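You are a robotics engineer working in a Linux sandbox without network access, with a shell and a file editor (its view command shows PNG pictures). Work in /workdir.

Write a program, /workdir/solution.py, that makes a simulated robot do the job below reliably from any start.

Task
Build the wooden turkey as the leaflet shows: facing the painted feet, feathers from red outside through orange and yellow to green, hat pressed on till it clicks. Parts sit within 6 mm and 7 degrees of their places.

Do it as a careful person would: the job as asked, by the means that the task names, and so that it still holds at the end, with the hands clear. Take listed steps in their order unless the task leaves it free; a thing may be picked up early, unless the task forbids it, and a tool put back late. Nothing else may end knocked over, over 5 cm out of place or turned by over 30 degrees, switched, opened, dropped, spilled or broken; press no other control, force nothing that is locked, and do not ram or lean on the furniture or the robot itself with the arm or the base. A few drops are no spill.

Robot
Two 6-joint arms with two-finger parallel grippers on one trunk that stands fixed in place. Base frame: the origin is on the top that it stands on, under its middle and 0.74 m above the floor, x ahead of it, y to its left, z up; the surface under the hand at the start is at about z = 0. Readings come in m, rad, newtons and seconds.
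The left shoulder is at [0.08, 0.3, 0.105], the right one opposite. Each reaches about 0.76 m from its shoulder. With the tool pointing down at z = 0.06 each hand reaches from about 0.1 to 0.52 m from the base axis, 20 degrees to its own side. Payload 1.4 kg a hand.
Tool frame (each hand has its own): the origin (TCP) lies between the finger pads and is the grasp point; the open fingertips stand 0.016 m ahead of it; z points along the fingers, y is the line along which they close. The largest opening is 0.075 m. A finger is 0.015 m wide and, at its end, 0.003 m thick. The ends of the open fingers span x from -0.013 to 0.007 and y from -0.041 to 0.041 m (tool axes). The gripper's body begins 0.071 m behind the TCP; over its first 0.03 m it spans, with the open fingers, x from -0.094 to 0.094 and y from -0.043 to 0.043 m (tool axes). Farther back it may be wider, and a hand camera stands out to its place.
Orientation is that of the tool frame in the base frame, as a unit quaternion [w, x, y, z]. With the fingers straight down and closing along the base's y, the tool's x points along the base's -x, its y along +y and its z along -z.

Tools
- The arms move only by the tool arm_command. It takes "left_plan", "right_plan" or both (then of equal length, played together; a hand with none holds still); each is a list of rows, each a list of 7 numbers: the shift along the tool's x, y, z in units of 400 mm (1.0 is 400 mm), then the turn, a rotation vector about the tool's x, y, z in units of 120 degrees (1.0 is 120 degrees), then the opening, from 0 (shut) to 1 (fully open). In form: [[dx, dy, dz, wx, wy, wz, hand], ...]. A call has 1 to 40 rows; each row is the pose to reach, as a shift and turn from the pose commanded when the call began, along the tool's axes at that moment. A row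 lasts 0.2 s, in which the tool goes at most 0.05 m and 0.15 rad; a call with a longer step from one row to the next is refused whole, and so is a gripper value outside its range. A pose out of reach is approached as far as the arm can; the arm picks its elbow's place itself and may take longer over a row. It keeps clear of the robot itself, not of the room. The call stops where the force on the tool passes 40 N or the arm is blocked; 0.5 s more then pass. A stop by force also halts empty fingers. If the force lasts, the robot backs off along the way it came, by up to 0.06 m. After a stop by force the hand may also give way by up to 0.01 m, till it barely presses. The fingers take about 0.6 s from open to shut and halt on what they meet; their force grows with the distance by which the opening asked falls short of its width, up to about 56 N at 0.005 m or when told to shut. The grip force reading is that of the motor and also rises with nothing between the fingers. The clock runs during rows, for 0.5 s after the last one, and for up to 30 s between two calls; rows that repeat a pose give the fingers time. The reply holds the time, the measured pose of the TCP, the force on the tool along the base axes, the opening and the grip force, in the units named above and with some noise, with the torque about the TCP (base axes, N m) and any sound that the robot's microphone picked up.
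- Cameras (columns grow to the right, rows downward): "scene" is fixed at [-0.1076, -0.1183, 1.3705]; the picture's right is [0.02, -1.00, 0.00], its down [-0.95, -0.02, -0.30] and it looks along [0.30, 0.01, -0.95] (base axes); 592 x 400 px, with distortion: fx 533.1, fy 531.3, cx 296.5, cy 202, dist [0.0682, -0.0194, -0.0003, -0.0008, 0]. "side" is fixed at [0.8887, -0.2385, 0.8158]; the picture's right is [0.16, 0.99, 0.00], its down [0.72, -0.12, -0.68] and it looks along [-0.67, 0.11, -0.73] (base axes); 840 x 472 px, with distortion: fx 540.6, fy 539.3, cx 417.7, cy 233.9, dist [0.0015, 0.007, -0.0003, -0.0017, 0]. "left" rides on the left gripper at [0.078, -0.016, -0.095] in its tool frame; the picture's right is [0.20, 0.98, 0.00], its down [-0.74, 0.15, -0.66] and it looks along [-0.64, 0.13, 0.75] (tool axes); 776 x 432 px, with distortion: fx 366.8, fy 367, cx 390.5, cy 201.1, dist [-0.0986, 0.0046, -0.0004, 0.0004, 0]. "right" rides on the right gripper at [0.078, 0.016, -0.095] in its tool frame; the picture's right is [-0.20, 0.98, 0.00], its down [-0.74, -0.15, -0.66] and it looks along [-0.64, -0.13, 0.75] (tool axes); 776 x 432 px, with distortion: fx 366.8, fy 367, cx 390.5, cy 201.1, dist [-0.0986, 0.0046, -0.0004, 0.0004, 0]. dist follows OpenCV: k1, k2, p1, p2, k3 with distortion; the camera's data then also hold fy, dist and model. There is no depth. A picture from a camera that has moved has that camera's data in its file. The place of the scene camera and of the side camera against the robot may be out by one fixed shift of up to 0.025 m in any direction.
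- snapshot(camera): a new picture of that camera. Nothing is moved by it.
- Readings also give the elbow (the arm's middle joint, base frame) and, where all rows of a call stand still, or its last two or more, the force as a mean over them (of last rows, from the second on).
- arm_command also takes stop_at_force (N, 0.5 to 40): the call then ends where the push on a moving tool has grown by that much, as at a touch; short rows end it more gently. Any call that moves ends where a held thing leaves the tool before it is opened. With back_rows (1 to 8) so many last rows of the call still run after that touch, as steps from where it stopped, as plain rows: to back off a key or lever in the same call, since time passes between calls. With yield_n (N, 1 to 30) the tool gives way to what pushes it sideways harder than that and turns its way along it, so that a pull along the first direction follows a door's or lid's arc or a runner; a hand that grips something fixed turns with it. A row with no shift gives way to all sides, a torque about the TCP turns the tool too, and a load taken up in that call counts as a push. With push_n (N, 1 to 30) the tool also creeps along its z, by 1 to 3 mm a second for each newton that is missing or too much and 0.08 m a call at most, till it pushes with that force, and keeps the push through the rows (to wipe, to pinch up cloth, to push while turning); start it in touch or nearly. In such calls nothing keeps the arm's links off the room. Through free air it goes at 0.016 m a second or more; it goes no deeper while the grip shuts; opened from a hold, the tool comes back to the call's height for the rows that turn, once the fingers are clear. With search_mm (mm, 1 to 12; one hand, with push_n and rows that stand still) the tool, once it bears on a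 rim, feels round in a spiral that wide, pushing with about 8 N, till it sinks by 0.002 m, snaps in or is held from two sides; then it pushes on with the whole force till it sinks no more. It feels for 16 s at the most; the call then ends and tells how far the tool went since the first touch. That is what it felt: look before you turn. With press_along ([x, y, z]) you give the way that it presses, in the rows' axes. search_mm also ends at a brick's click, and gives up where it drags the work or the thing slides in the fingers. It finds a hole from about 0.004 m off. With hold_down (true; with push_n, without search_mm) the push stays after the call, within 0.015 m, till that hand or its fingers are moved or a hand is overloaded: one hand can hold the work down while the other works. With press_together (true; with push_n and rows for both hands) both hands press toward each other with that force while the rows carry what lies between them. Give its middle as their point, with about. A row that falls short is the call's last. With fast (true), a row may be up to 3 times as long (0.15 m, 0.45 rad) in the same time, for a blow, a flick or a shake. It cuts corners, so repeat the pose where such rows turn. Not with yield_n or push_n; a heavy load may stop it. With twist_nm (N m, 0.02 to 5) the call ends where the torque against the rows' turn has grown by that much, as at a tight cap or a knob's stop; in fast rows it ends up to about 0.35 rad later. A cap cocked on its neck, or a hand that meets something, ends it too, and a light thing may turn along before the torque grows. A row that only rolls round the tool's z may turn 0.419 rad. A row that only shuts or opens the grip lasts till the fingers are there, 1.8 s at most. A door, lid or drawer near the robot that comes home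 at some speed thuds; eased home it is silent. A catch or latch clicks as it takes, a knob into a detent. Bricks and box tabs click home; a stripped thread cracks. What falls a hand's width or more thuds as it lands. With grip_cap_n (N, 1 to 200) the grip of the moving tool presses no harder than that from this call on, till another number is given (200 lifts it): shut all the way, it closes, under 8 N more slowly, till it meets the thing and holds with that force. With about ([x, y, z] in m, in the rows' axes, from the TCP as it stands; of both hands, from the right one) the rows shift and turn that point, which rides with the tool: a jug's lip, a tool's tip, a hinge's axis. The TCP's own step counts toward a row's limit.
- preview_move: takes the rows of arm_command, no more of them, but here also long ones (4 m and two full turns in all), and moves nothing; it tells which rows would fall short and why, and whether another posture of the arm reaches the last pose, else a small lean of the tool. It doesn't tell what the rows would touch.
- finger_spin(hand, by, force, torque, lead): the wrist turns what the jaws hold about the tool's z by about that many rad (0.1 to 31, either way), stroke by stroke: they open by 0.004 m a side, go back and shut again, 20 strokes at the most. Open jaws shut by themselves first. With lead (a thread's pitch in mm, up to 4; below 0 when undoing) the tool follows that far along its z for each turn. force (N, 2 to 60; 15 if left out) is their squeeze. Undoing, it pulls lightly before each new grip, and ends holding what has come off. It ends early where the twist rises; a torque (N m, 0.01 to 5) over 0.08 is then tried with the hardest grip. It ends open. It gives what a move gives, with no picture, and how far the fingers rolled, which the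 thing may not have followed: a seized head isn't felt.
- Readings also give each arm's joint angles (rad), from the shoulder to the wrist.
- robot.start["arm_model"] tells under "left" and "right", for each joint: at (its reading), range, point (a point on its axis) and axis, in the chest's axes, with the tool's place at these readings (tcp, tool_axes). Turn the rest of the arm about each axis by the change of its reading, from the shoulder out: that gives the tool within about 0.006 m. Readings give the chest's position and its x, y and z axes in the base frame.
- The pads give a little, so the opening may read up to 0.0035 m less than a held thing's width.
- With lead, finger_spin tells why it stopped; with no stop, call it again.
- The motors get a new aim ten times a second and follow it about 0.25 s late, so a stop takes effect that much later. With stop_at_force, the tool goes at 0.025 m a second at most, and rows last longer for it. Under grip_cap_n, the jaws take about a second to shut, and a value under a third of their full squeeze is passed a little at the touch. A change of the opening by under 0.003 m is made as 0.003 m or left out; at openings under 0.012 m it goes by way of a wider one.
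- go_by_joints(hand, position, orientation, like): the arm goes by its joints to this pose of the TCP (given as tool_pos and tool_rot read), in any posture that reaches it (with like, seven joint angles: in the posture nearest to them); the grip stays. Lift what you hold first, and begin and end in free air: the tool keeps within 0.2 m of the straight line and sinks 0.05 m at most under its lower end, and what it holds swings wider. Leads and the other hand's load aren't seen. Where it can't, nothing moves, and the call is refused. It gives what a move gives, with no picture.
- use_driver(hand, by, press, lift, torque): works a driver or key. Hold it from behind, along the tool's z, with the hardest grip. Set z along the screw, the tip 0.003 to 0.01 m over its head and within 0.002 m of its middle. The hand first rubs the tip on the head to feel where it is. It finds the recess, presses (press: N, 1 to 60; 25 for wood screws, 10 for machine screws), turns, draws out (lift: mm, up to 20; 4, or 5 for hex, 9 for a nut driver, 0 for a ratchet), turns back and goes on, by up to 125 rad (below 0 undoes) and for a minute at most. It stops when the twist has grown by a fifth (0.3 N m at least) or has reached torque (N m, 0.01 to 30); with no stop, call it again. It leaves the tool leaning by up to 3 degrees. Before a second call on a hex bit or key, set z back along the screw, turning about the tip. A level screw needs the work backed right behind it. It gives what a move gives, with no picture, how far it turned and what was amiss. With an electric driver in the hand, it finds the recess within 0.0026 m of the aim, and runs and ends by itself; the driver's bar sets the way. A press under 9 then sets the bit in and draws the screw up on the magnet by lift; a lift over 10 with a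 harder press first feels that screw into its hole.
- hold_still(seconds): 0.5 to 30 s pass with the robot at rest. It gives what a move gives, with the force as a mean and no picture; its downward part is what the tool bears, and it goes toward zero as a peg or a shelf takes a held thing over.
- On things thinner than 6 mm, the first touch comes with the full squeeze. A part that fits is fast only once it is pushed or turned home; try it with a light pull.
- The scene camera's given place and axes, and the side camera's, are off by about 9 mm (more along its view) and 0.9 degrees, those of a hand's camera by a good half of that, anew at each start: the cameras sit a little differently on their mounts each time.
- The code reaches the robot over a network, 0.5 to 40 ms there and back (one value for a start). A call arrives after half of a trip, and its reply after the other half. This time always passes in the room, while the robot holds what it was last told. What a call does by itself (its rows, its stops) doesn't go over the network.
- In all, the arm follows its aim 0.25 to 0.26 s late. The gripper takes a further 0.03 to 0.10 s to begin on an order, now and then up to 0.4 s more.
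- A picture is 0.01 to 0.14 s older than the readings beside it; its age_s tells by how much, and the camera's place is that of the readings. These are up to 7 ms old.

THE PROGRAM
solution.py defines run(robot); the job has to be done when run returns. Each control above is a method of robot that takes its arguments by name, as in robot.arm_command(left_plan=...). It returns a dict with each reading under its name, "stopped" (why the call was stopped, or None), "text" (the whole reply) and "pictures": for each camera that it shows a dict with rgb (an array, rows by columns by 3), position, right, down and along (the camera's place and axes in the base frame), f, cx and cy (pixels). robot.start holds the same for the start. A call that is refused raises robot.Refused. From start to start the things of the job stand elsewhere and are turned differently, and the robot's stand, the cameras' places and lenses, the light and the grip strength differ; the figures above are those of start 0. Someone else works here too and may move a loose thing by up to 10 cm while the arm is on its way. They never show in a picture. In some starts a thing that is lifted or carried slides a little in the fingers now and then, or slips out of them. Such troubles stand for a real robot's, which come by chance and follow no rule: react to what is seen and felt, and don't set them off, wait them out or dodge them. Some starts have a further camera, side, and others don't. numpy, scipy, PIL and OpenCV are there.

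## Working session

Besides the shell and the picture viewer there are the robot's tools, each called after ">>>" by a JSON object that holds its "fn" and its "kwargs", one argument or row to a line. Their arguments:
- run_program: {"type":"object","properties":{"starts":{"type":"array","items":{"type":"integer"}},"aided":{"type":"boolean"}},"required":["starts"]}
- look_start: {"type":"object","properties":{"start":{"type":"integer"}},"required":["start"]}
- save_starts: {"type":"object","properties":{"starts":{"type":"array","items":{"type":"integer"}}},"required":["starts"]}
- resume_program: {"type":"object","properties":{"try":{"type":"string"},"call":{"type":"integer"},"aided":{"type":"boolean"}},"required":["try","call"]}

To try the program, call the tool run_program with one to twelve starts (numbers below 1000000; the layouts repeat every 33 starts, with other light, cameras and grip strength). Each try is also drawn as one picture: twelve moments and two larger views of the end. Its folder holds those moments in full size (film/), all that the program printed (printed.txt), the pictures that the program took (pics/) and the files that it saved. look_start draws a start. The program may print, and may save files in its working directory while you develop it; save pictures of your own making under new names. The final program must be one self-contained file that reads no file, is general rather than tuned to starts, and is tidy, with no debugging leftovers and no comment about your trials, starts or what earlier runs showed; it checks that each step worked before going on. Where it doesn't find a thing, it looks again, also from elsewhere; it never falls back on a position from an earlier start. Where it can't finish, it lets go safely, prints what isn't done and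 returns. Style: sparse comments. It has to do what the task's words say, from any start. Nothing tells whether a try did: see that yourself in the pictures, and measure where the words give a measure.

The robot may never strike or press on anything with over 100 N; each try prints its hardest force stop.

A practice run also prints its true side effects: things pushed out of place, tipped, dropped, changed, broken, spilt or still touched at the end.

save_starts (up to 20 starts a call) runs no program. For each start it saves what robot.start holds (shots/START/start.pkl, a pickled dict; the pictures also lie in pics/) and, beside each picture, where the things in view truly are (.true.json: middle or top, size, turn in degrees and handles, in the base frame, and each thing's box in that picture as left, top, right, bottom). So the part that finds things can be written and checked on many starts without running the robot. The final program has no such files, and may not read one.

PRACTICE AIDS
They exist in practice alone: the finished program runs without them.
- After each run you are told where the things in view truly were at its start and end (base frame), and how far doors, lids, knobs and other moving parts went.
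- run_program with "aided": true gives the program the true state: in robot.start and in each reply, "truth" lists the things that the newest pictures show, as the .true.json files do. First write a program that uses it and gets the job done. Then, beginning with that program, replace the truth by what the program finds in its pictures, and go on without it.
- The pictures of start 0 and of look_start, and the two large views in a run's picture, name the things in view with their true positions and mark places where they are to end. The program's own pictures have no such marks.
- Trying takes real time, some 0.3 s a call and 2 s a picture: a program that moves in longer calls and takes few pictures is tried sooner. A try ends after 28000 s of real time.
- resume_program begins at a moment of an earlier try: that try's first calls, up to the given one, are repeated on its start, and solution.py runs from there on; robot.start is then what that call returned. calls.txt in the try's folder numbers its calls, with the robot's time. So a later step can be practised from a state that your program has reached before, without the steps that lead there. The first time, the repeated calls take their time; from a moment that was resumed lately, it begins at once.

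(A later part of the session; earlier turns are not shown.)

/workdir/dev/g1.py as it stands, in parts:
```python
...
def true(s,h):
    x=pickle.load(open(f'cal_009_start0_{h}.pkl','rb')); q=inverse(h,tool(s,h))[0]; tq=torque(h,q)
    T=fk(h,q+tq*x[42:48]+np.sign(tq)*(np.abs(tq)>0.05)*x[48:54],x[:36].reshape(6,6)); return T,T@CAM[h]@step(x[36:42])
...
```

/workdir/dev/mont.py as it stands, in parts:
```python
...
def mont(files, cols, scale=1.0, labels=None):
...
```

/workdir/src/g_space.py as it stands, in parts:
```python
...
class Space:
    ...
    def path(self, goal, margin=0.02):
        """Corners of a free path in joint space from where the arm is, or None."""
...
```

```bash
cd /workdir && cat src/i_pilot.py src/j_job.py
```

```text
from h_plan import *

# ---------------------------------------------------------------- moving and looking

FRICTION = np.array([7, 16, 17, 14, 14, 10]) / 1000
STIFFNESS = np.array([80, 80, 80, 10, 10, 10])


class Mishap(Exception):
    """A step did not work and has to be planned anew."""


class Pilot:
    """Moves the arms and keeps the world up to date."""

    def __init__(self, robot):
        self.robot, self.world = robot, World(robot.start)
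        self.arms, self.reply = self.world.arms, robot.start
        self.aim = dict.fromkeys(HANDS)
        self.grip = {hand: min(1.0, arm.width / OPENING) for hand, arm in self.arms.items()}
        self.lead = {hand: np.array([-FRICTION, FRICTION]) for hand in HANDS}

    def look(self, camera, only=None):
        view = self.world.view_of(camera, self.robot.snapshot(camera=camera)["pictures"][camera])
        self.seen = self.world.observe(view, only)
        return view

    def took(self, reply):
        self.reply = reply
        self.world.take_readings(reply)

    def know_aim(self, hand):
        """Rows count from the commanded pose, which stops and presses change: set it anew."""
        if self.aim[hand] is None:
            T = forward(hand, self.arms[hand].q)
            self.took(self.robot.go_by_joints(hand=hand, position=T[:3, 3].tolist(),
                                              orientation=np.roll(Rotation.from_matrix(T[:3, :3]).as_quat(), 1).tolist()))
            self.aim[hand] = T

    def rows(self, hand, poses, grips=None):
        steps = np.array([unstep(inv(self.aim[hand]) @ T) for T in poses]) / ([0.4] * 3 + [rad(120)] * 3)
        grips = np.full(len(poses), self.grip[hand]) if grips is None else grips
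        return {hand + "_plan": np.column_stack([steps, grips]).tolist()}

    def send(self, hand, poses, grips=None, **options):
        """Command these poses, one a row. Raises Mishap where the robot would refuse them or was stopped."""
        for i in range(0, len(poses), 40):
            rows = self.rows(hand, poses[i:i + 40], grips if grips is None else grips[i:i + 40])
            if "every row is in reach" not in self.robot.preview_move(**rows)["text"]:
                raise Mishap(f"the {hand} arm cannot follow the way planned")
            self.took(self.robot.arm_command(**rows, **options))
            self.aim[hand], self.grip[hand] = poses[i:i + 40][-1], rows[hand + "_plan"][-1][6]
            if self.reply["stopped"]:
                self.aim[hand] = None
                raise Mishap(f"the {hand} arm was stopped: {self.reply['stopped']}")

    def commands(self, hand, Q):
        """Joint commands for a run of true angles, ahead of them by each joint's friction and the load's pull."""
        arm = self.arms[hand]
        load = arm.held.kind.mass if arm.held else 0
        way, anchor, run, out = np.zeros(6), arm.angles(), np.zeros(6), []
        for q, following, frames in zip(Q, np.vstack([Q[1:], Q[-1:]]), link_frames(hand, Q)):
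            change = np.where(np.abs(following - anchor) > 0.0015, following - anchor, 0)
            run = np.where(change * way < 0, change, run + change)
            way, anchor = np.sign(run), anchor + change
            lead = np.where(way == 0, self.lead[hand].mean(0), self.lead[hand][(way > 0).astype(int), range(6)])
            torque = gravity_torques(frames, load)
            reading = q - arm.bend(torque) - arm.slack_after(way, torque)
            out.append(reading + lead - (torque - gravity_torques(frames)) / STIFFNESS)
        return np.clip(out, Q_LOW + 0.003, Q_HIGH - 0.003), reading, run

    def paced(self, hand, commands, pace):
        """Poses along a run of joint commands, at most pace apart."""
        poses = forward(hand, np.concatenate([np.linspace(a, b, 6)[1:] for a, b in zip(
            [inverse(hand, self.aim[hand])[0], *commands], commands)]))
        out, last = [], self.aim[hand]
        for T, following in zip(poses, poses[1:]):
            distance, angle = gap(last, following)
            if distance > pace or angle > min(0.14, 4.5 * pace):
                out.append(last := T)
        return out + [poses[-1]]

    def follow(self, hand, legs, pace, touching=False):
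        """Go along runs of true joint angles, pausing between them. In free air, learn the friction from how far they trail."""
        self.know_aim(hand)
        arm, begin = self.arms[hand], self.aim[hand]
        commands, expected, run = self.commands(hand, np.concatenate(legs))
        poses = []
        for leg in np.split(commands, np.cumsum([len(leg) for leg in legs])[:-1]):
            poses += self.paced(hand, leg, pace)
            poses.append(poses[-1])
            self.aim[hand] = poses[-1]
        self.aim[hand] = begin
        self.send(hand, poses)
        clean = (run != 0) & (commands[-1] > Q_LOW + 0.004) & (commands[-1] < Q_HIGH - 0.004)
        for j in np.flatnonzero(clean) if not touching else ():
            self.lead[hand][int(run[j] > 0), j] += 0.5 * np.clip(expected[j] - arm.q[j], -0.015, 0.015)

    def travel(self, hand, goal):
        """Go to true joint angles through free space."""
        for margin in (0.022, 0.012):
            corners = Space(self.world, hand).path(goal, margin)
            if corners:
                return self.follow(hand, [between(a, b, 0.008) for a, b in zip(corners, corners[1:])], 1.7 * margin)
        raise Mishap(f"no free way for the {hand} arm")

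    def angles_for(self, hand, T):
        q, room = self.arms[hand].solve(T)
        if np.min(room) < -0.04:
            raise Mishap(f"a pose is out of the {hand} arm's reach")
        return q

    def slide(self, hand, *goals, pace=0.01, touching=False):
        """Go through true poses in straight lines."""
        poses = [self.arms[hand].pose()]
        for goal in goals:
            start = poses[-1]
            distance, angle = gap(start, goal)
            poses += [blend(start, goal, s) for s in np.linspace(0, 1, int(max(distance, 0.2 * angle) / 0.002) + 2)[1:]]
        self.follow(hand, [self.angles_for(hand, np.array(poses))], pace, touching)

    def relax(self, hand):
        """Stop pressing on whatever the hand touches."""
        self.aim[hand] = None
        self.know_aim(hand)

    def set_fingers(self, hand, width):
        self.know_aim(hand)
        grip = float(np.clip(width / OPENING, 0, 1))
        if abs(grip - self.grip[hand]) > 0.01:
            self.send(hand, [self.aim[hand]] * 3, np.full(3, grip))

    def park(self, hand):
        if sweep(self.arms[hand].angles() - PARKED) > 0.05:
            self.travel(hand, PARKED)

    def viewpoint(self, hand, target, near, far, merit=None):
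        """True joint angles from which the hand's camera sees a point, best by merit(sight lines), or None."""
        world, arm, rng, count = self.world, self.arms[hand], self.world.rng, 4000
        sight = unit(rng.normal(size=(count, 3)))
        sight[:, 2] = -np.abs(sight[:, 2])
        distance = rng.uniform(near, far, count)
        ray = unit(np.column_stack([rng.uniform(-0.35, 0.35, count), rng.uniform(-0.3, -0.12, count), np.ones(count)]))
        axes = []
        for z, y in ((sight, rng.normal(size=(count, 3))), (ray, Y)):
            x = unit(np.cross(y, z))
            axes.append(np.stack([x, np.cross(z, x), z], -1))
        C = np.tile(np.eye(4), (count, 1, 1))
        C[:, :3, :3], C[:, :3, 3] = axes[0] @ np.swapaxes(axes[1], 1, 2), target - sight * distance[:, None]
        Q, room = arm.solve(C @ inv(world.cameras[hand].local))
        cost = distance / near + 0.7 * sweep(Q - arm.angles()) - (merit(sight) if merit else -sight[:, 2])
        order = [k for k in np.argsort(cost) if room[k] > 0.1][:120]
        if not order:
            return None
        free = Space(world, hand).at(Q[order]) > 0.022
        solids = [(s, T) for s, T in world.scene(hand, C=np.eye(4)) if not any(s is own and np.allclose(T, U) for own, U in arm.shapes())]
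        for k in np.array(order)[free]:
            to_camera = inv(C[k])
            P = apply(to_camera, target + np.vstack([np.eye(3), -np.eye(3)]) * 0.008)
            if (cast(P / P[:, 2:], [(s, to_camera @ T) for s, T in solids])[0] > P[:, 2] - 0.03).all():
                return Q[k]
        return None
from i_pilot import *

# ---------------------------------------------------------------- the job


def other_hand(hand):
    return HANDS[hand == "left"]


class Builder(Pilot):
    def __init__(self, robot):
        super().__init__(robot)
        self.fixed_cameras = [name for name in self.world.cameras if name not in HANDS]
        self.steps = build_steps(self.world)

    # ---- finding

    def scan(self, view):
        """Search a view for what is missing or not where it was."""
        finder = Finder(self.world, view)
        finder.find_missing()
        for thing in self.world.known():
            if self.seen[thing] is False and not self.world.track_closely(view, thing) and not finder.find(thing, 0.75):
                thing.found = thing.misses < 2

    def survey(self):
        world = self.world
        for camera in self.fixed_cameras:
            view = world.view_of(camera, self.robot.start["pictures"][camera])
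            self.seen = world.observe(view)
            self.scan(view)
        for hand, arm in self.arms.items():
            raised = arm.angles() - 0.55 * np.eye(6)[1]
            self.follow(hand, [between(arm.angles(), raised), between(raised, PARKED)], 0.035)
        for camera in self.fixed_cameras:
            self.scan(self.look(camera))
        for hand in HANDS:
            for target in sorted((t for t in world.things[:3] if t.found), key=lambda t: np.linalg.norm(t.middle() - FOOT[hand]))[:2]:
                self.look_at(hand, target.middle())
            self.park(hand)

    def look_at(self, hand, point):
        q = self.viewpoint(hand, point, 0.3, 0.45)
        if q is not None:
            self.travel(hand, q)
            self.scan(self.look(hand))

    # ---- taking

    def site_of(self, thing):
        return Site(thing, thing.pose(), thing.parent is not None)

    def close_on(self, thing, hold):
        """Shut the fingers on a part and hang it on that hand."""
        hand, arm = hold.hand, self.arms[hold.hand]
        self.set_fingers(hand, 0)
        if abs(arm.width - hold.grasp.width + 0.0015) > 0.0035:
            raise Mishap(f"the fingers shut to {arm.width * 1000:.0f} mm on the {thing.name}")
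        thing.rebase(arm, hold.turn)
        arm.held, arm.grasp = thing, hold.grasp
        A = adjoint(inv(thing.local))
        thing.loosen(A @ spread(np.array([0.4, 2.5, 0.4]), np.array([2.5, 0.8, 2.5])) @ A.T)
        self.centre_in_hand(arm)

    def centre_in_hand(self, arm):
        """A gripped part lies midway between the pads and square to them."""
        thing, G = arm.held, arm.grasp.pose
        off = unstep(thing.local @ G)
        square = step(off * [1, 0, 1, 0, 1, 0]) @ inv(G)
        lean = 0.3 if abs(G[1, 1]) > 0.9 and thing.name != "hat" else 3.0
        A = adjoint(thing.local)
        H = A.T @ np.diag([0, 1 / 0.0002 ** 2, 0, 1 / rad(lean) ** 2, 0, 1 / rad(lean) ** 2]) @ A
        self.world.belief.update(arm, thing, square, H)

    def reach_for(self, thing, hold):
        """From the standoff to the grasp, by the hand's own camera."""
        hand, arm = hold.hand, self.arms[hold.hand]
        for share in (1, 0.35):
            if share < 1:
                self.slide(hand, shifted(hold.tool(thing.pose()), hold.back * share))
            self.look(hand)
            if self.seen[thing] is False:
                raise Mishap(f"the {thing.name} is not where it was")
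        for _ in range(3):
            self.slide(hand, hold.tool(thing.pose()), pace=0.006)
            if gap(arm.pose(), hold.tool(thing.pose()))[0] < 0.0025:
                break

    def pick(self, thing, hold):
        hand, arm = hold.hand, self.arms[hold.hand]
        self.park(other_hand(hand))
        self.set_fingers(hand, hold.opening)
        self.travel(hand, self.angles_for(hand, shifted(hold.tool(thing.pose()), hold.back)))
        self.reach_for(thing, hold)
        site = self.site_of(thing)
        self.close_on(thing, hold)
        self.slide(hand, shifted(arm.pose(), site.axis * site.rise), pace=0.007)
        self.look(hand)

    def hand_over(self, thing, meeting):
        giver, taker = self.arms[meeting.giver.hand], meeting.taker
        self.park(taker.hand)
        self.set_fingers(taker.hand, taker.opening)
        self.travel(giver.hand, self.angles_for(giver.hand, meeting.site @ inv(thing.local)))
        T = taker.tool(thing.pose())
        taker.back = -STANDOFF * T[:3, 2]
        self.travel(taker.hand, self.angles_for(taker.hand, shifted(T, taker.back)))
        self.look(giver.hand)
        self.reach_for(thing, taker)
        self.close_on(thing, taker)
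        giver.held = None
        self.set_fingers(giver.hand, giver.grasp.width + 0.016)
        self.slide(giver.hand, giver.pose() @ pose(-0.045 * Z))
        self.look(taker.hand)
        self.park(giver.hand)

    # ---- setting in

    def tip_offset(self, step, thing):
        """Where the tip of the part's tenon is, from the middle of the socket's mouth."""
        return apply(inv(step.pose()) @ thing.pose(), -Z * thing.kind.tenon)

    def tip_doubt(self, step, thing):
        A = (inv(step.pose()) @ thing.pose())[:3, :3] @ adjoint(pose(Z * thing.kind.tenon))[:3]
        return A @ self.world.belief.doubt(step.owner, thing) @ A.T

    def helper_view(self, step, hand):
        """Let the free hand's camera see the socket from the front or the back."""
        T = step.pose()
        q = self.viewpoint(hand, apply(T, 0.012 * Z), 0.17, 0.3, lambda sight: 2.5 * np.abs(sight @ T[:3, 1]))
        if q is not None:
            self.travel(hand, q)
        return q is not None

    def seat(self, step, thing, hold):
        hand, depth = hold.hand, thing.kind.tenon
        eyes = [hand]

        def tool(height, aside=(0, 0)):
            return step.pose() @ pose([*aside, height + depth]) @ hold.turn @ inv(thing.local)

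        def enter(aside):
            self.slide(hand, tool(0.009, aside), tool(0.006, aside), pace=0.004)
            for eye in eyes:
                self.look(eye)
                self.tip_offset(step, thing)
            for height in (0.0035, 0.002, 0.002, 0.002, 0.002):
                self.slide(hand, tool(height, aside), pace=0.004)
                if np.abs(self.tip_offset(step, thing)[:2] - aside).max() < 0.0008 and height < 0.003:
                    break
            for height in (-0.003, -0.007):
                self.slide(hand, tool(height, aside), pace=0.004, touching=True)
                offset = self.tip_offset(step, thing)
                if offset[2] > height + 0.0028 or np.abs(offset[:2] - aside).max() > 0.004:
                    return False
            return True

        self.travel(hand, self.angles_for(hand, tool(HOVER)))
        self.look(hand)
        self.tip_offset(step, thing)
        if depth > 0.015 and self.helper_view(step, other_hand(hand)):
            eyes.append(other_hand(hand))
        for aside in np.array([(0, 0), (0, 0), (0, 0), (1.3, 0), (-1.3, 0), (0, 1.3), (0, -1.3)]) / 1000:
            if enter(aside):
                break
            self.slide(hand, shifted(self.arms[hand].pose(), 0.011 * step.pose()[:3, 2]), pace=0.006)
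            for shaken in step.owner.chain():
                shaken.loosen(0.1 * shaken.leeway())
        else:
            raise Mishap(f"the {thing.name} does not go in")
        self.slide(hand, tool(-depth - 0.001), pace=0.004, touching=True)
        self.tip_offset(step, thing)
        if thing.name == "hat":
            self.press_hat(hand, step)
        self.relax(hand)
        for eye in eyes:
            self.look(eye)
            self.tip_offset(step, thing)
        self.let_go(step, thing, hold)
        for eye in eyes[1:]:
            self.look(eye)
            self.tip_offset(step, thing)

    def press_hat(self, hand, step):
        for force in (8, 14, 20, 26, 30):
            along = -self.arms[hand].pose()[:3, :3].T @ step.pose()[:3, 2]
            self.took(self.robot.arm_command(**self.rows(hand, [np.eye(4) if self.aim[hand] is None else self.aim[hand]] * 12) if 0 else {hand + "_plan": [[0] * 7] * 12},
                                             push_n=force, press_along=along.tolist()))
            self.aim[hand] = None
            self.tip_offset(step, self.arms[hand].held)
            if "click" in self.reply["text"]:
                return

    def let_go(self, step, thing, hold):
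        arm = self.arms[hold.hand]
        self.set_fingers(hold.hand, hold.opening)
        arm.held, step.part = None, thing
        thing.reset(step.owner, step.socket.copy(), thing.play() + spread(np.array([0, 0, 2]), 0))
        self.slide(hold.hand, shifted(arm.pose(), hold.back))
        self.look(hold.hand)
        self.tip_offset(step, thing)

    def carry_out(self, step):
        world = self.world
        thing = next((arm.held for arm in self.arms.values() if arm.held), None)
        placed = [s.part for s in self.steps if s.done()]
        spare = [thing] if thing else [t for t in world.named(step.name) if t.known() and t not in placed]
        if not spare:
            raise Mishap(f"no {step.name} is in sight")
        router = Router(world, spare[0], Site(spare[0], step.pose(), True, True))
        if thing is None:
            plans = [(t, *Router(world, t, Site(t, step.pose(), True, True)).first_hold(self.site_of(t))) for t in spare]
            thing, hold, _ = min(plans, key=lambda p: p[2])
            if hold is None:
                raise Mishap(f"no way is found to set in the {step.name}")
            self.pick(thing, hold)
        for _ in range(4):
            arm = thing.parent
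            goal = Site(thing, step.pose(), True, True)
            router = Router(world, thing, goal)
            actual = Grasp(inv(thing.local), arm.grasp.width, arm.grasp.cost)
            ends = holds(world, goal, arm.hand, [actual]) or holds(world, goal, arm.hand, [actual], 0.002)
            giver = Hold(arm.hand, actual, np.eye(4), 0)
            meeting = router.pass_once(giver, ends[0].cost - 0.5 if ends else np.inf)[1]
            if ends and not meeting:
                return self.seat(step, thing, ends[0])
            meeting = meeting or router.pass_twice(giver)[1]
            if not meeting:
                break
            self.hand_over(thing, meeting)
        raise Mishap(f"no way is found to set in the {step.name} as it is held")
```

```bash
cd /workdir && cat dev/dbg.py dev/L dev/ed.py dev/r1.py dev/dv.py dev/tr_.py dev/mont.py
```

```text
"""dev-only wrappers: logging, overlays, recording"""
import sys; sys.path.insert(0,'/workdir/src'); sys.path.insert(0,'/workdir/dev')
from j_job import *
import j_job,pickle,time,os,traceback,functools
from dv import overlay,compare,tname
np.set_printoptions(precision=1,suppress=True,linewidth=250)
LOG=open('log.txt','a')
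def log(*a): print(*a,file=LOG,flush=True)
class Rob:
    def __init__(s,robot,n=0): s.r=robot; s.start=robot.start; s.Refused=robot.Refused; s.n=n; s.rec=[]; s.t0=time.time(); s.spent=0; s.truth=robot.start.get('truth')
    def __getattr__(s,name):
        f=getattr(s.r,name)
        def call(**kw):
            t=time.time(); s.n+=1
            try: out=f(**kw)
            except s.Refused as e: log('  REFUSED',s.n,name,str(e)[:400]); raise
            s.spent+=time.time()-t
            if name=='preview_move':
                if 'every row' not in out['text']: log('  PREVIEW',out['text'][:400])
            elif name!='snapshot':
                extra=[l for l in out['text'].split('\n') if not l.startswith(('left_','right_','chest','t:','left joints allow','right joints allow'))]
                if out['stopped'] or extra: log('  REPLY',s.n,out['stopped'],'|',' / '.join(extra)[:500])
            if name!='preview_move': s.rec.append((s.n,name,kw,out))
            if name=='snapshot' and out.get('truth'): s.truth=out['truth']
            return out
        return call
class Dbg(Builder):
    pics=True
    def look(s,camera,*a,**k):
        s.world.last={}
        v=super().look(camera,*a,**k); n=s.robot.n
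        log(f'  look {n} {camera}',' '.join(f"{t.name}{'+' if r else '-' if r is False else '?'}{s.world.last[t]}" for t,r in s.seen.items() if s.world.last.get(t) and (not r or isinstance(t.parent,Arm) or s.world.last[t].count('(')>1 and int(s.world.last[t][1:].split('/')[0])<62)),f'[{sum(bool(r) for r in s.seen.values())} seen]')
        if s.pics: cv2.imwrite(f'v{n:04d}_{camera}.jpg',overlay(s.world,v,1.5),[1,85])
        return v
    def carry_out(s,step):
        log(f'=== step {s.steps.index(step)} {step.name} call {s.robot.n} t={s.reply["t"]} real {time.time()-s.robot.t0:.0f}'); s.save(f'{s.robot.n}')
        try: return super().carry_out(step)
        except Mishap as e: log('!!! MISHAP call',s.robot.n,e); raise
    def follow(s,hand,legs,pace,touching=False):
        cm,ex,run=s.commands(hand,np.concatenate(legs)); super().follow(hand,legs,pace,touching); a=s.arms[hand]
        if not touching: print(hand,*(cm[-1]-a.q),*run,*a.torques,*gravity_torques(link_frames(hand,a.q)),*(ex-a.q),file=open('lags.txt','a'))
    def save(s,tag):
        r=s.robot; s.robot=None; rep=s.reply; s.reply={k:v for k,v in rep.items() if k!='pictures'}
        pickle.dump(s,open(f'state_{tag}.pkl','wb')); s.robot=r; s.reply=rep
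def hd(h): return f'{h.hand} at {h.grasp.pose[:3,3]*1000} z{(h.grasp.pose[:3,2]*10).round()} w{h.grasp.width*1000:.0f} open{h.opening*1000:.0f} cost{h.cost:.1f}'
def traced(name,fmt):
    f=getattr(Builder,name,None)
    if f is None: return
    def g(s,*a,**k):
        log(f' > {name} call {s.robot.n}',fmt(s,*a,**k)); return f(s,*a,**k)
    setattr(Dbg,name,g)
traced('pick',lambda s,t,h:f'{t.name} {hd(h)}')
traced('hand_over',lambda s,t,m:f'{t.name} to {hd(m.taker)} site {m.site[:3,3]*1000}')
traced('seat',lambda s,st,t,h:f'{t.name} {hd(h)}')
traced('hunt',lambda s,*a:str([t.name for t in s.world.things if not t.found]))
for n in ('set_down','feel_in','press_hat','let_go','recover','inspect','helper_view'): traced(n,lambda s,*a,**k:'')
if hasattr(Builder,'tip_offset'):
    def tip_offset(s,step,thing):
        o=Builder.tip_offset(s,step,thing); arm=thing.parent
        R=(inv(step.pose())@thing.pose())[:3,:3]; R=min((R@t[:3,:3] for t in thing.kind.turns),key=lambda r:-np.trace(r))
        log(f'    tip call {s.robot.n}',o*1000,'rot',np.degrees(rotvec(R)),'sd',np.sqrt(np.diag(s.tip_doubt(step,thing)))*1000,'F',s.reply.get(getattr(arm,'hand','left')+'_wrist_force'))
        return o
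    Dbg.tip_offset=tip_offset
_fit=World.fit
def fit(s,view,thing):
    f=_fit(s,view,thing)
    if not hasattr(s,'last'): s.last={}
    if f.size>=10: s.last[thing]=s.last.get(thing,'')+f'({f.support*100:.0f}/{f.painted*100:.0f},{f.size:.0f},s{f.stray:.0f},x{f.surprise:.0f})'
    return f
World.fit=fit
_find=Finder.find
def find(s,thing,*a,**k):
    old=thing.middle() if thing.found else None; r=_find(s,thing,*a,**k)
    if r and (old is not None or s.view.name in HANDS): log(f'  found {thing.name} in {s.view.name} at',thing.middle()*1000,'was',None if old is None else old*1000)
    return r
Finder.find=find
def report(b,truth):
    out,W=compare(b.world,truth)
    log('missing',[t.name for t in b.world.things if not t.found],' '.join(f'{t.name}{e[0]}{e[1]:.1f},{e[2]:.1f}' for t,e in out.items() if np.abs(e[0]).max()>2.5 or abs(e[1])>3 or abs(e[2])>3))
def dump(b): pickle.dump(dict(start=b.robot.start,rec=b.robot.rec),open('rec.pkl','wb'))
def resume(robot,run,call):
    b=pickle.load(open(f'/workdir/runs/{run}/state_{call}.pkl','rb')); b.robot=Rob(robot,call); return b
#!/bin/bash
cd /workdir/runs; d=${1:-$(ls | tail -1)}; echo $d; cut -c1-${W:-200} $d*/log.txt
def sub(path,a,b,cnt=1):
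    path='/workdir/'+path; s=open(path).read(); assert a in s,(path,a[:70]); open(path,'w').write(s.replace(a,b,cnt))
def between(path,a,b,new):
    path='/workdir/'+path; s=open(path).read(); i=s.index(a); j=s.index(b,i+1) if b else len(s); open(path,'w').write(s[:i]+new+s[j:])
"""replay the survey of a recorded run"""
import os,sys; os.makedirs('/tmp/rp',exist_ok=True); run=sys.argv[1]; upto=int(sys.argv[2]); os.chdir('/tmp/rp'); os.system('rm -f /tmp/rp/*')
sys.path.insert(0,'/workdir/dev')
from dbg import *
R=pickle.load(open(f'/workdir/runs/{run}/rec.pkl','rb'))
class Fake:
    start=R['start']; n=0
    def snapshot(s,camera): return s.cur
b=Dbg(Fake()); w=b.world
for n,name,kw,out in R['rec']:
    if n>upto: break
    b.robot.n=n
    if name=='snapshot':
        b.robot.cur=out; b.scan(b.look(kw["camera"]))
        if 'truth' in R['start']: report(b,R['start']['truth'])
        for h,a in w.arms.items(): log('   ',h,'foot',unstep(inv(pose(FOOT[h]))@a.foot.local)*1000,'off',a.errors[:6]*1000,'cam',unstep(inv(w.mounts[h])@w.cameras[h].local)*1000)
    else: b.took(out)
print(open('log.txt').read())
import sys; sys.path.insert(0,'/workdir/src'); sys.path.insert(0,'/workdir/dev')
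from f_find import *
import pickle,time
from mont import mont
np.set_printoptions(precision=1,suppress=True,linewidth=190)
NAMES={'turkey stand':'stand','tail block':'tail','turkey body':'body','turkey wing':'wing','turkey head':'head','turkey hat':'hat','feather holder':'quiver','parts holder':'rack','turkey leaflet':'leaflet'}
def tname(t): return NAMES.get(t['name'],t['name'].split()[0])
def overlay(world,view,scale=2,robot=False):
    im=cv2.resize(view.rgb[...,::-1].astype(np.uint8),None,fx=scale,fy=scale,interpolation=cv2.INTER_CUBIC)
    for t in world.things:
        if not t.known(): continue
        T=inv(world.cameras[view.name].pose())@t.pose()
        o=Outline(view,t.shape,T,world.scene(view.name,t))
        if not len(o): continue
        o.support(T); good=(np.abs(o.residuals(T)[0])<1.2)&(o.quality>0.2)
        for p,g,v in zip((o.pixels(T)+0.5)*scale-0.5,good,o.vague): cv2.circle(im,tuple(np.rint(p*8).astype(int)),7,((255,255,0) if v else (0,255,0)) if g else (255,0,255),-1,cv2.LINE_AA,3)
    if robot:
        for s,T in world.scene(view.name):
            if any(s is t.shape for t in world.things): continue
            for so in s.solids:
                for a,b,_,_ in so.edges():
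                    P=apply(T,np.linspace(a,b,6))
                    if P[:,2].min()>0.03: cv2.polylines(im,[np.rint(view.pixel(P)*scale).astype(np.int32)],False,(0,200,255),1,cv2.LINE_AA)
    return im
def compare(world,truth):
    """errors of the found things after a rigid plane alignment"""
    pairs=[]
    for t in world.things:
        c=[u for u in truth if tname(u)==t.name]
        if t.found and c:
            u=min(c,key=lambda u:np.linalg.norm(t.middle()-u['centre']))
            if np.linalg.norm(t.middle()-u['centre'])<0.07 or len(c)==len(world.named(t.name)): pairs.append((t,u))
    A=np.array([t.middle()[:2] for t,u in pairs]); B=np.array([u['centre'][:2] for t,u in pairs]); k=np.linalg.norm(A-B-np.median(A-B,0),axis=1)<0.02
    a,b=A[k]-A[k].mean(0),B[k]-B[k].mean(0); th=math.atan2((a[:,0]*b[:,1]-a[:,1]*b[:,0]).sum(),(a*b).sum())
    W=pose([*B[k].mean(0),0],rot(Z*th))@pose([*-A[k].mean(0),0]); out={}
    for t,u in pairs:
        T=W@t.pose(); yaw=math.degrees(math.atan2(T[1,0],T[0,0])); per=360/len(t.kind.turns)
        out[t]=((apply(T,t.shape.middle)-u['centre'])*1000,(yaw-u['yaw']+per/2)%per-per/2 if t.name!='hat' else 0,math.degrees(math.acos(min(1,T[2,2])))-u['tilt'])
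    return out,W
import json,os,pickle,numpy as np
ss=sorted(int(s) for s in os.listdir('../shots'))
def things(s):
    best=[]
    for c in ['scene','side','left','right']:
        f=f'../shots/{s}/pics/000_{c}.true.json'
        if not os.path.exists(f): continue
        for t in json.load(open(f))['things']:
            if not any(b['name']==t['name'] and b['centre']==t['centre'] for b in best): best.append(t)
    return best
if __name__=='__main__':
  for n in ['turkey stand','turkey body','turkey head','turkey hat','parts holder','feather holder']:
    print(n)
    print(' | '.join(f"{s}:{t['centre'][0]:.2f},{t['centre'][1]:.2f},{t['centre'][2]:.3f} y{t['yaw']:.0f} t{t['tilt']}" for s in ss for t in things(s) if t['name']==n))
  print(set((t['name'],tuple(t['size'])) for s in ss for t in things(s)))
import cv2, numpy as np, sys, glob
def mont(files, cols, scale=1.0, labels=None):
    ims=[cv2.imread(f) if isinstance(f,str) else f for f in files]
    ims=[cv2.resize(i,None,fx=scale,fy=scale,interpolation=cv2.INTER_CUBIC if scale>1 else cv2.INTER_AREA) for i in ims]
    h=max(i.shape[0] for i in ims); w=max(i.shape[1] for i in ims)
    rows=(len(ims)+cols-1)//cols
    out=np.zeros((rows*h,cols*w,3),np.uint8)
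    for k,i in enumerate(ims):
        r,c=divmod(k,cols); out[r*h:r*h+i.shape[0],c*w:c*w+i.shape[1]]=i
        if labels: cv2.putText(out,str(labels[k]),(c*w+4,r*h+18),0,0.6,(0,255,255),2)
    return out
```

```bash
cd /workdir && ls runs/017_start0 runs/017_start0/pics | head -100; W=220 dev/L 017 | head -90
```

```text
runs/017_start0:
calls.txt
film
film.png
lags.txt
log.txt
pics
printed.txt
rec.pkl
solution.py
state_84.pkl
state_end.pkl
v0089_right.jpg
v0092_right.jpg
v0099_right.jpg
v0102_right.jpg
v0107_right.jpg
v0108_left.jpg
v0123_right.jpg
v0124_left.jpg
v0135_right.jpg
v0136_left.jpg
v0147_right.jpg
v0148_left.jpg
v0165_right.jpg
v0166_left.jpg
v0179_right.jpg
v0180_left.jpg
v0195_right.jpg
v0196_left.jpg

runs/017_start0/pics:
099_right.json
099_right.png
106_right.json
106_right.png
109_right.json
109_right.png
117_right.json
117_right.png
120_right.json
120_right.png
127_right.json
127_right.png
128_left.json
128_left.png
144_right.json
144_right.png
145_left.json
145_left.png
157_right.json
157_right.png
158_left.json
158_left.png
170_right.json
170_right.png
171_left.json
171_left.png
190_right.json
190_right.png
191_left.json
191_left.png
205_right.json
205_right.png
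206_left.json
206_left.png
222_right.json
222_right.png
223_left.json
223_left.png
017
=== step 2 wing call 84 t=95.9 real 0
 > pick call 84 wing right at [ 4.  0. 21.] z[  0.   0. -10.] w6 open36 cost0.2
  look 89 right  [4 seen]
  look 92 right  [4 seen]
  look 99 right wing+(92/90,136,s1,x5) [3 seen]
 > seat call 99 wing right at [ 2.8  0.1 21.1] z[  0.   0. -10.] w6 open36 cost0.2
  look 102 right wing+(79/74,135,s1,x1) [5 seen]
    tip call 102 [ 7.1  0.9 11.3] rot [-0.1 -1.1  0.3] sd [0.4 0.2 0.5] F [0.8, -1.2, -0.6]
 > helper_view call 102 
  look 107 right wing+(82/74,135,s1,x0) [5 seen]
    tip call 107 [-1.3  1.1  8.7] rot [ 0.1 -0.   0.4] sd [0.4 0.2 0.5] F [-0.9, 1.1, 0.9]
  look 108 left wing+(87/86,177,s1,x1) [5 seen]
    tip call 108 [-1.2  1.   8.8] rot [ 0.2 -0.1  0.4] sd [0.2 0.2 0.2] F [-0.9, 1.1, 0.9]
    tip call 110 [-1.6 -0.3  4.9] rot [0.1 0.1 0.1] sd [0.4 0.6 0.3] F [-0.7, 2.2, 0.0]
    tip call 112 [-1.9 -0.8  2.7] rot [ 0.   0.2 -0. ] sd [0.5 0.6 0.4] F [-0.6, 2.4, 0.8]
    tip call 114 [ 0.2 -0.5  2.3] rot [-0.2 -0.1 -0.1] sd [0.5 0.7 0.4] F [-0.6, 2.9, 0.6]
    tip call 116 [ 0.4  0.9 -0.9] rot [-0.  -0.   0.6] sd [0.6 0.8 0.4] F [-4.2, 1.5, 4.3]
    tip call 118 [ 0.2  1.2 -1.2] rot [-0.2 -0.2  1.5] sd [0.6 0.8 0.4] F [-7.1, 0.8, 6.2]
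  look 123 right wing+(86/77,134,s1,x0) [5 seen]
    tip call 123 [-1.1  1.6  7.6] rot [0.1 0.1 0.1] sd [0.4 0.3 0.4] F [-1.3, 1.4, 1.7]
  look 124 left wing+(84/84,177,s1,x1) [5 seen]
    tip call 124 [-1.9  0.3  8. ] rot [0.5 0.4 1.1] sd [0.5 0.6 0.2] F [-1.3, 1.4, 1.7]
    tip call 126 [0.5 0.6 3.1] rot [0.1 0.  0.2] sd [0.7 0.8 0.4] F [0.2, 2.4, 1.3]
    tip call 128 [0.8 0.2 1.9] rot [ 0.1 -0.   0. ] sd [0.7 0.9 0.4] F [-1.1, 3.9, 1.3]
    tip call 130 [-0.3  0.5  0.2] rot [-0.1 -0.1  0.4] sd [0.8 0.9 0.4] F [-4.1, 2.6, 3.1]
  look 135 right wing+(82/77,134,s1,x0) [5 seen]
    tip call 135 [0.7 3.6 6.5] rot [-0.1 -0.2 -0.3] sd [0.4 0.3 0.4] F [-1.3, 0.6, 1.3]
  look 136 left wing+(93/92,175,s1,x1) [5 seen]
    tip call 136 [-0.5  2.3  6.6] rot [ 0.4 -0.2  0.9] sd [0.6 0.6 0.2] F [-1.3, 0.6, 1.3]
    tip call 138 [-1.4  1.1  3. ] rot [0.3 0.1 0.1] sd [0.6 0.8 0.3] F [-0.1, 1.7, 1.2]
    tip call 140 [-0.5 -0.6  2.2] rot [-0.1  0.2 -0.2] sd [0.7 0.8 0.4] F [-1.0, 0.6, 0.6]
    tip call 142 [ 0.4 -0.4  0.4] rot [-0.4 -0.   1. ] sd [0.8 0.9 0.4] F [-5.7, 1.0, 4.5]
  look 147 right wing+(77/71,134,s1,x0)(77/71,134,s1,x0)(80/75,134,s4,x0) [5 seen]
    tip call 147 [2.1 2.9 7. ] rot [-0.3  0.1 -0.6] sd [0.4 0.3 0.4] F [-1.2, 0.7, 1.5]
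  look 148 left wing+(94/93,173,s1,x0) [5 seen]
    tip call 148 [2.1 2.8 6.9] rot [-0.3  0.2 -0.5] sd [0.3 0.2 0.2] F [-1.2, 0.7, 1.5]
    tip call 150 [ 0.7 -1.4  3.7] rot [-0.5 -0.1 -0.4] sd [0.5 0.6 0.3] F [-0.7, -2.2, 0.0]
    tip call 152 [2.7 1.6 2. ] rot [ 0.4 -0.2  0.8] sd [0.5 0.6 0.4] F [-0.3, -0.9, -0.1]
    tip call 154 [0.9 2.  2.1] rot [-0.1  0.2 -0.1] sd [0.6 0.7 0.4] F [-0.4, 1.7, 1.1]
    tip call 156 [ 0.5 -1.4  2.1] rot [-0.1  0.  -0.1] sd [0.6 0.7 0.4] F [-0.1, -1.9, -1.6]
    tip call 158 [2.1 1.6 1.6] rot [ 0.2 -0.1  0.2] sd [0.7 0.8 0.4] F [-0.7, 1.5, 0.9]
    tip call 160 [ 1.7  2.2 -0.2] rot [0.2 0.  0.6] sd [0.7 0.8 0.4] F [-4.2, 0.2, 4.1]
  look 165 right wing+(80/76,134,s1,x0) [5 seen]
    tip call 165 [-1.5  3.1  7.6] rot [ 0.4 -0.1  0. ] sd [0.3 0.2 0.4] F [-0.5, 1.8, 0.4]
  look 166 left wing+(88/87,175,s1,x1) [5 seen]
    tip call 166 [-1.5  3.1  7.3] rot [ 0.4 -0.1  0.1] sd [0.2 0.2 0.2] F [-0.5, 1.8, 0.4]
    tip call 168 [-1.2  0.2  3.8] rot [ 0.   0.  -0.1] sd [0.4 0.6 0.3] F [-0.6, 0.7, 1.7]
    tip call 170 [-1.1  0.2  1.4] rot [-0.   0.1 -0. ] sd [0.5 0.7 0.3] F [-1.4, 1.4, 1.5]
    tip call 172 [-1.6  1.2 -0.6] rot [ 0. -0.  1.] sd [0.6 0.7 0.4] F [-4.3, 1.5, 5.3]
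    tip call 174 [-1.8  1.4 -0.9] rot [-0.3 -0.3  1.6] sd [0.6 0.8 0.4] F [-7.6, 0.7, 6.1]
  look 179 right wing+(80/75,134,s1,x0) [5 seen]
    tip call 179 [-0.1  4.1  6.9] rot [ 0.2 -0.1  0.6] sd [0.3 0.2 0.4] F [-0.6, 2.1, -0.1]
  look 180 left wing+(90/90,174,s1,x1) [5 seen]
    tip call 180 [-0.1  4.1  6.8] rot [ 0.2 -0.1  0.7] sd [0.2 0.2 0.2] F [-0.6, 2.1, -0.1]
    tip call 182 [-1.2  3.1  2.8] rot [ 0.4 -0.  -0. ] sd [0.4 0.5 0.3] F [0.4, -0.3, 0.4]
    tip call 184 [-1.6  0.7  2.3] rot [-0.1  0.2 -0.3] sd [0.5 0.6 0.3] F [-1.4, 1.0, 1.1]
    tip call 186 [0.7 1.8 1.2] rot [0. 0. 0.] sd [0.5 0.6 0.3] F [-0.2, -0.2, 0.4]
    tip call 188 [-1.   2.3 -0.2] rot [-0.   0.1  0.5] sd [0.6 0.7 0.4] F [-4.6, 1.2, 3.7]
    tip call 190 [-1.2  2.5 -0.5] rot [-0.1  0.1  1.6] sd [0.6 0.7 0.4] F [-7.5, 0.3, 6.6]
  look 195 right wing+(82/79,134,s1,x0) [5 seen]
    tip call 195 [-2.9 -1.1  8.8] rot [-0.2  0.2 -0.3] sd [0.4 0.3 0.4] F [-0.4, 1.2, 1.0]
  look 196 left wing+(89/89,175,s1,x0) [5 seen]
    tip call 196 [-3.  -1.   8.4] rot [-0.2  0.2 -0.2] sd [0.3 0.2 0.2] F [-0.4, 1.2, 1.0]
    tip call 198 [-1.6 -1.2  4.6] rot [-0.2  0.1 -0.3] sd [0.4 0.5 0.3] F [-0.6, 0.2, 0.7]
    tip call 200 [-0.7 -2.   2. ] rot [-0.2  0.1 -0.3] sd [0.5 0.6 0.3] F [0.0, 0.0, 0.5]
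    tip call 202 [-1.8 -1.1 -0.4] rot [-0.1  0.2 -0. ] sd [0.6 0.7 0.4] F [-5.0, 0.9, 4.7]
    tip call 204 [-2.6 -0.9 -1.1] rot [-0.1  0.3  1.4] sd [0.6 0.7 0.4] F [-7.8, 1.3, 8.8]
!!! MISHAP call 206 the wing does not go in
time 122.65818738937378 117.82712149620056 206 192.1
```

View /workdir/runs/017_start0/v0108_left.jpg

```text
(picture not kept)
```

```bash
cd /workdir && ls start0/pics shots/0/pics; python3 -c "
import json
d=json.load(open('shots/0/pics/000_scene.true.json'))
print({k:(v if k!='things' else len(v)) for k,v in d.items()})
for t in d['things'][:20]: print(t)
"; ls runs/005_start16 runs/005_start4 runs/006_start16 runs/007_start16 | head -80; ls /tmp/*.png /tmp/*.jpg 2>/dev/null | head -50
```

```text
shots/0/pics:
000_left.json
000_left.png
000_left.true.json
000_right.json
000_right.png
000_right.true.json
000_scene.json
000_scene.png
000_scene.true.json
000_side.json
000_side.png
000_side.true.json

start0/pics:
000_left.json
000_left.png
000_right.json
000_right.png
000_scene.json
000_scene.png
000_side.json
000_side.png
{'time_s': 0.0, 'things': 16}
{'name': 'turkey stand', 'centre': [0.328, -0.109, 0.013], 'size': [0.2, 0.16, 0.026], 'yaw': 173.0, 'tilt': 0, 'foot_top_z': [0.0, 0.026], 'box': [261, 162, 332, 243]}
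{'name': 'tail block', 'centre': [0.464, -0.456, 0.069], 'size': [0.13, 0.024, 0.114], 'yaw': -95.0, 'tilt': 0, 'foot_top_z': [0.012, 0.126], 'box': [402, 135, 454, 161]}
{'name': 'turkey body', 'centre': [0.202, -0.429, 0.053], 'size': [0.1, 0.036, 0.106], 'yaw': 127.0, 'tilt': 0, 'foot_top_z': [0.0, 0.106], 'box': [403, 228, 444, 264]}
{'name': 'turkey wing', 'centre': [0.316, -0.429, 0.032], 'size': [0.075, 0.006, 0.054], 'yaw': 85.0, 'tilt': 0, 'foot_top_z': [0.005, 0.059], 'box': [412, 202, 435, 209]}
{'name': 'turkey wing', 'centre': [0.306, -0.537, 0.032], 'size': [0.075, 0.006, 0.054], 'yaw': -95.0, 'tilt': 0, 'foot_top_z': [0.005, 0.059], 'box': [447, 205, 477, 213]}
{'name': 'turkey head', 'centre': [0.15, -0.488, 0.009], 'size': [0.042, 0.026, 0.1], 'yaw': 29.0, 'tilt': 78, 'foot_top_z': [-0.014, 0.033], 'box': [426, 257, 462, 281]}
{'name': 'red feather', 'centre': [0.235, 0.199, 0.076], 'size': [0.033, 0.006, 0.142], 'yaw': -117.0, 'tilt': 2, 'foot_top_z': [0.005, 0.147], 'box': [164, 217, 181, 236]}
{'name': 'orange feather', 'centre': [0.351, 0.231, 0.076], 'size': [0.033, 0.006, 0.142], 'yaw': -117.0, 'tilt': 2, 'foot_top_z': [0.005, 0.147], 'box': [156, 172, 172, 194]}
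{'name': 'yellow feather', 'centre': [0.279, 0.086, 0.076], 'size': [0.033, 0.006, 0.142], 'yaw': -117.0, 'tilt': 2, 'foot_top_z': [0.005, 0.147], 'box': [212, 200, 225, 221]}
{'name': 'green feather', 'centre': [0.253, 0.244, 0.076], 'size': [0.033, 0.006, 0.142], 'yaw': -117.0, 'tilt': 5, 'foot_top_z': [0.004, 0.148], 'box': [147, 212, 162, 227]}
{'name': 'yellow feather', 'centre': [0.327, 0.183, 0.076], 'size': [0.033, 0.006, 0.142], 'yaw': -117.0, 'tilt': 2, 'foot_top_z': [0.005, 0.147], 'box': [174, 182, 190, 203]}
{'name': 'orange feather', 'centre': [0.21, 0.151, 0.076], 'size': [0.033, 0.006, 0.142], 'yaw': -117.0, 'tilt': 2, 'foot_top_z': [0.005, 0.147], 'box': [183, 227, 198, 245]}
{'name': 'red feather', 'centre': [0.303, 0.134, 0.076], 'size': [0.033, 0.006, 0.142], 'yaw': -117.0, 'tilt': 2, 'foot_top_z': [0.005, 0.147], 'box': [193, 191, 207, 212]}
{'name': 'turkey hat', 'centre': [0.17, -0.149, 0.015], 'size': [0.044, 0.044, 0.03], 'yaw': 123.0, 'tilt': 0, 'foot_top_z': [0.0, 0.03], 'box': [303, 252, 319, 269]}
{'name': 'feather holder', 'centre': [0.272, 0.18, 0.011], 'size': [0.21, 0.13, 0.022], 'yaw': -117.0, 'tilt': 0, 'foot_top_z': [0.0, 0.022], 'box': [140, 184, 235, 261]}
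{'name': 'parts holder', 'centre': [0.386, -0.49, 0.013], 'size': [0.23, 0.2, 0.026], 'yaw': -95.0, 'tilt': 0, 'foot_top_z': [0.0, 0.026], 'box': [394, 144, 484, 225]}
runs/005_start16:
calls.txt
film
film.png
pics
printed.txt
s00_tail.png
s01_tail.png
s02_tail.png
s03_tail.png
s04_tail.png
s05_tail.png
s06_tail.png
s07_wing.png
s08_wing.png
s09_wing.png
s10_wing.png
s11_body.png
s12_body.png
s13_body.png
s14_head.png
s15_head.png
s16_parts holder.png
s17_hat.png
s18_hat.png
s19_hat.png
s20_hat.png
s21_orange.png
s22_orange.png
s23_orange.png
s24_feather holder.png
s25_feather holder.png
s26_feather holder.png
s27_feather holder.png
shots.pkl
solution.py

runs/005_start4:
calls.txt
film
film.png
pics
printed.txt
s00_body.png
s01_body.png
s02_body.png
s03_body.png
s04_body.png
s05_stand.png
s06_stand.png
s07_stand.png
s08_stand.png
s09_stand.png
shots.pkl
solution.py

runs/006_start16:
calls.txt
film
film.png
pics
printed.txt
s00_fingers.png
s01_fingers.png
s02_fingers.png
s03_fingers.png
s04_fingers.png
s05_fingers.png
s06_fingers.png
s07_fingers.png
s08_gripper.png
s09_side.png
s10_gripper.png
s11_side.png
s12_gripper.png
s13_side.png
s14_gripper.png
s15_side.png
s16_wingpre.png
s17_winggrip.png
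/tmp/m.jpg
/tmp/m2.jpg
```

View /workdir/start0/pics/000_scene.png

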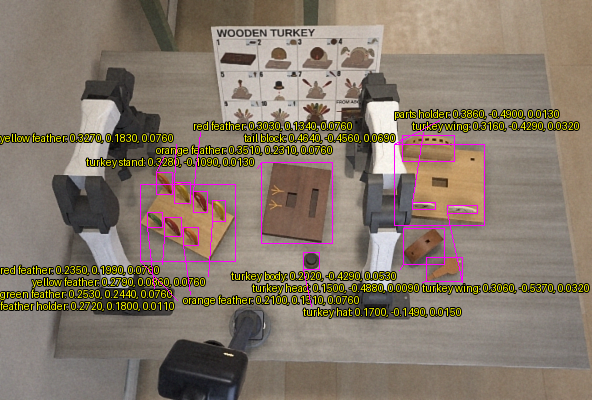

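```bash
cd /workdir && python3 -c "
import sys; sys.path.insert(0,'dev')
from mont import *
fs=['runs/005_start16/s11_body.png','runs/005_start16/s12_body.png','runs/005_start16/s13_body.png','runs/005_start4/s01_body.png','runs/005_start4/s02_body.png','runs/005_start4/s03_body.png']
cv2.imwrite('/tmp/m.jpg',mont(fs,2,0.9,labels=[f[5:] for f in fs]))
"; ls runs/006_start16 runs/007_start16 | tr '\n' ' '
```

```text
runs/006_start16: calls.txt film film.png pics printed.txt s00_fingers.png s01_fingers.png s02_fingers.png s03_fingers.png s04_fingers.png s05_fingers.png s06_fingers.png s07_fingers.png s08_gripper.png s09_side.png s10_gripper.png s11_side.png s12_gripper.png s13_side.png s14_gripper.png s15_side.png s16_wingpre.png s17_winggrip.png s18_wingheld.png s19_wingheld.png s20_wing.png s21_orangepre.png s22_orangegrip.png s23_orangeheld.png s24_orangeheld.png s25_orange.png s26_orange.png s27_orange.png solution.py  runs/007_start16: calls.txt film film.png pics printed.txt s00_leaflet.png s01_leaflet.png s02_leaflet.png s03_winggrip.png s04_wingheld.png s05_wing.png s06_wing.png s07_wing.png s08_wing.png s09_headgrip.png s10_headheld.png s11_head.png s12_head.png s13_head.png s14_head.png s15_hatgrip.png s16_hatheld.png s17_orangegrip.png s18_orangeheld.png s19_orange.png s20_orange.png s21_orange.png s22_orange.png s23_tailgrip.png s24_tailheld.png s25_tail.png s26_tail.png s27_tail.png s28_tail.png shots.pkl solution.py 
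```

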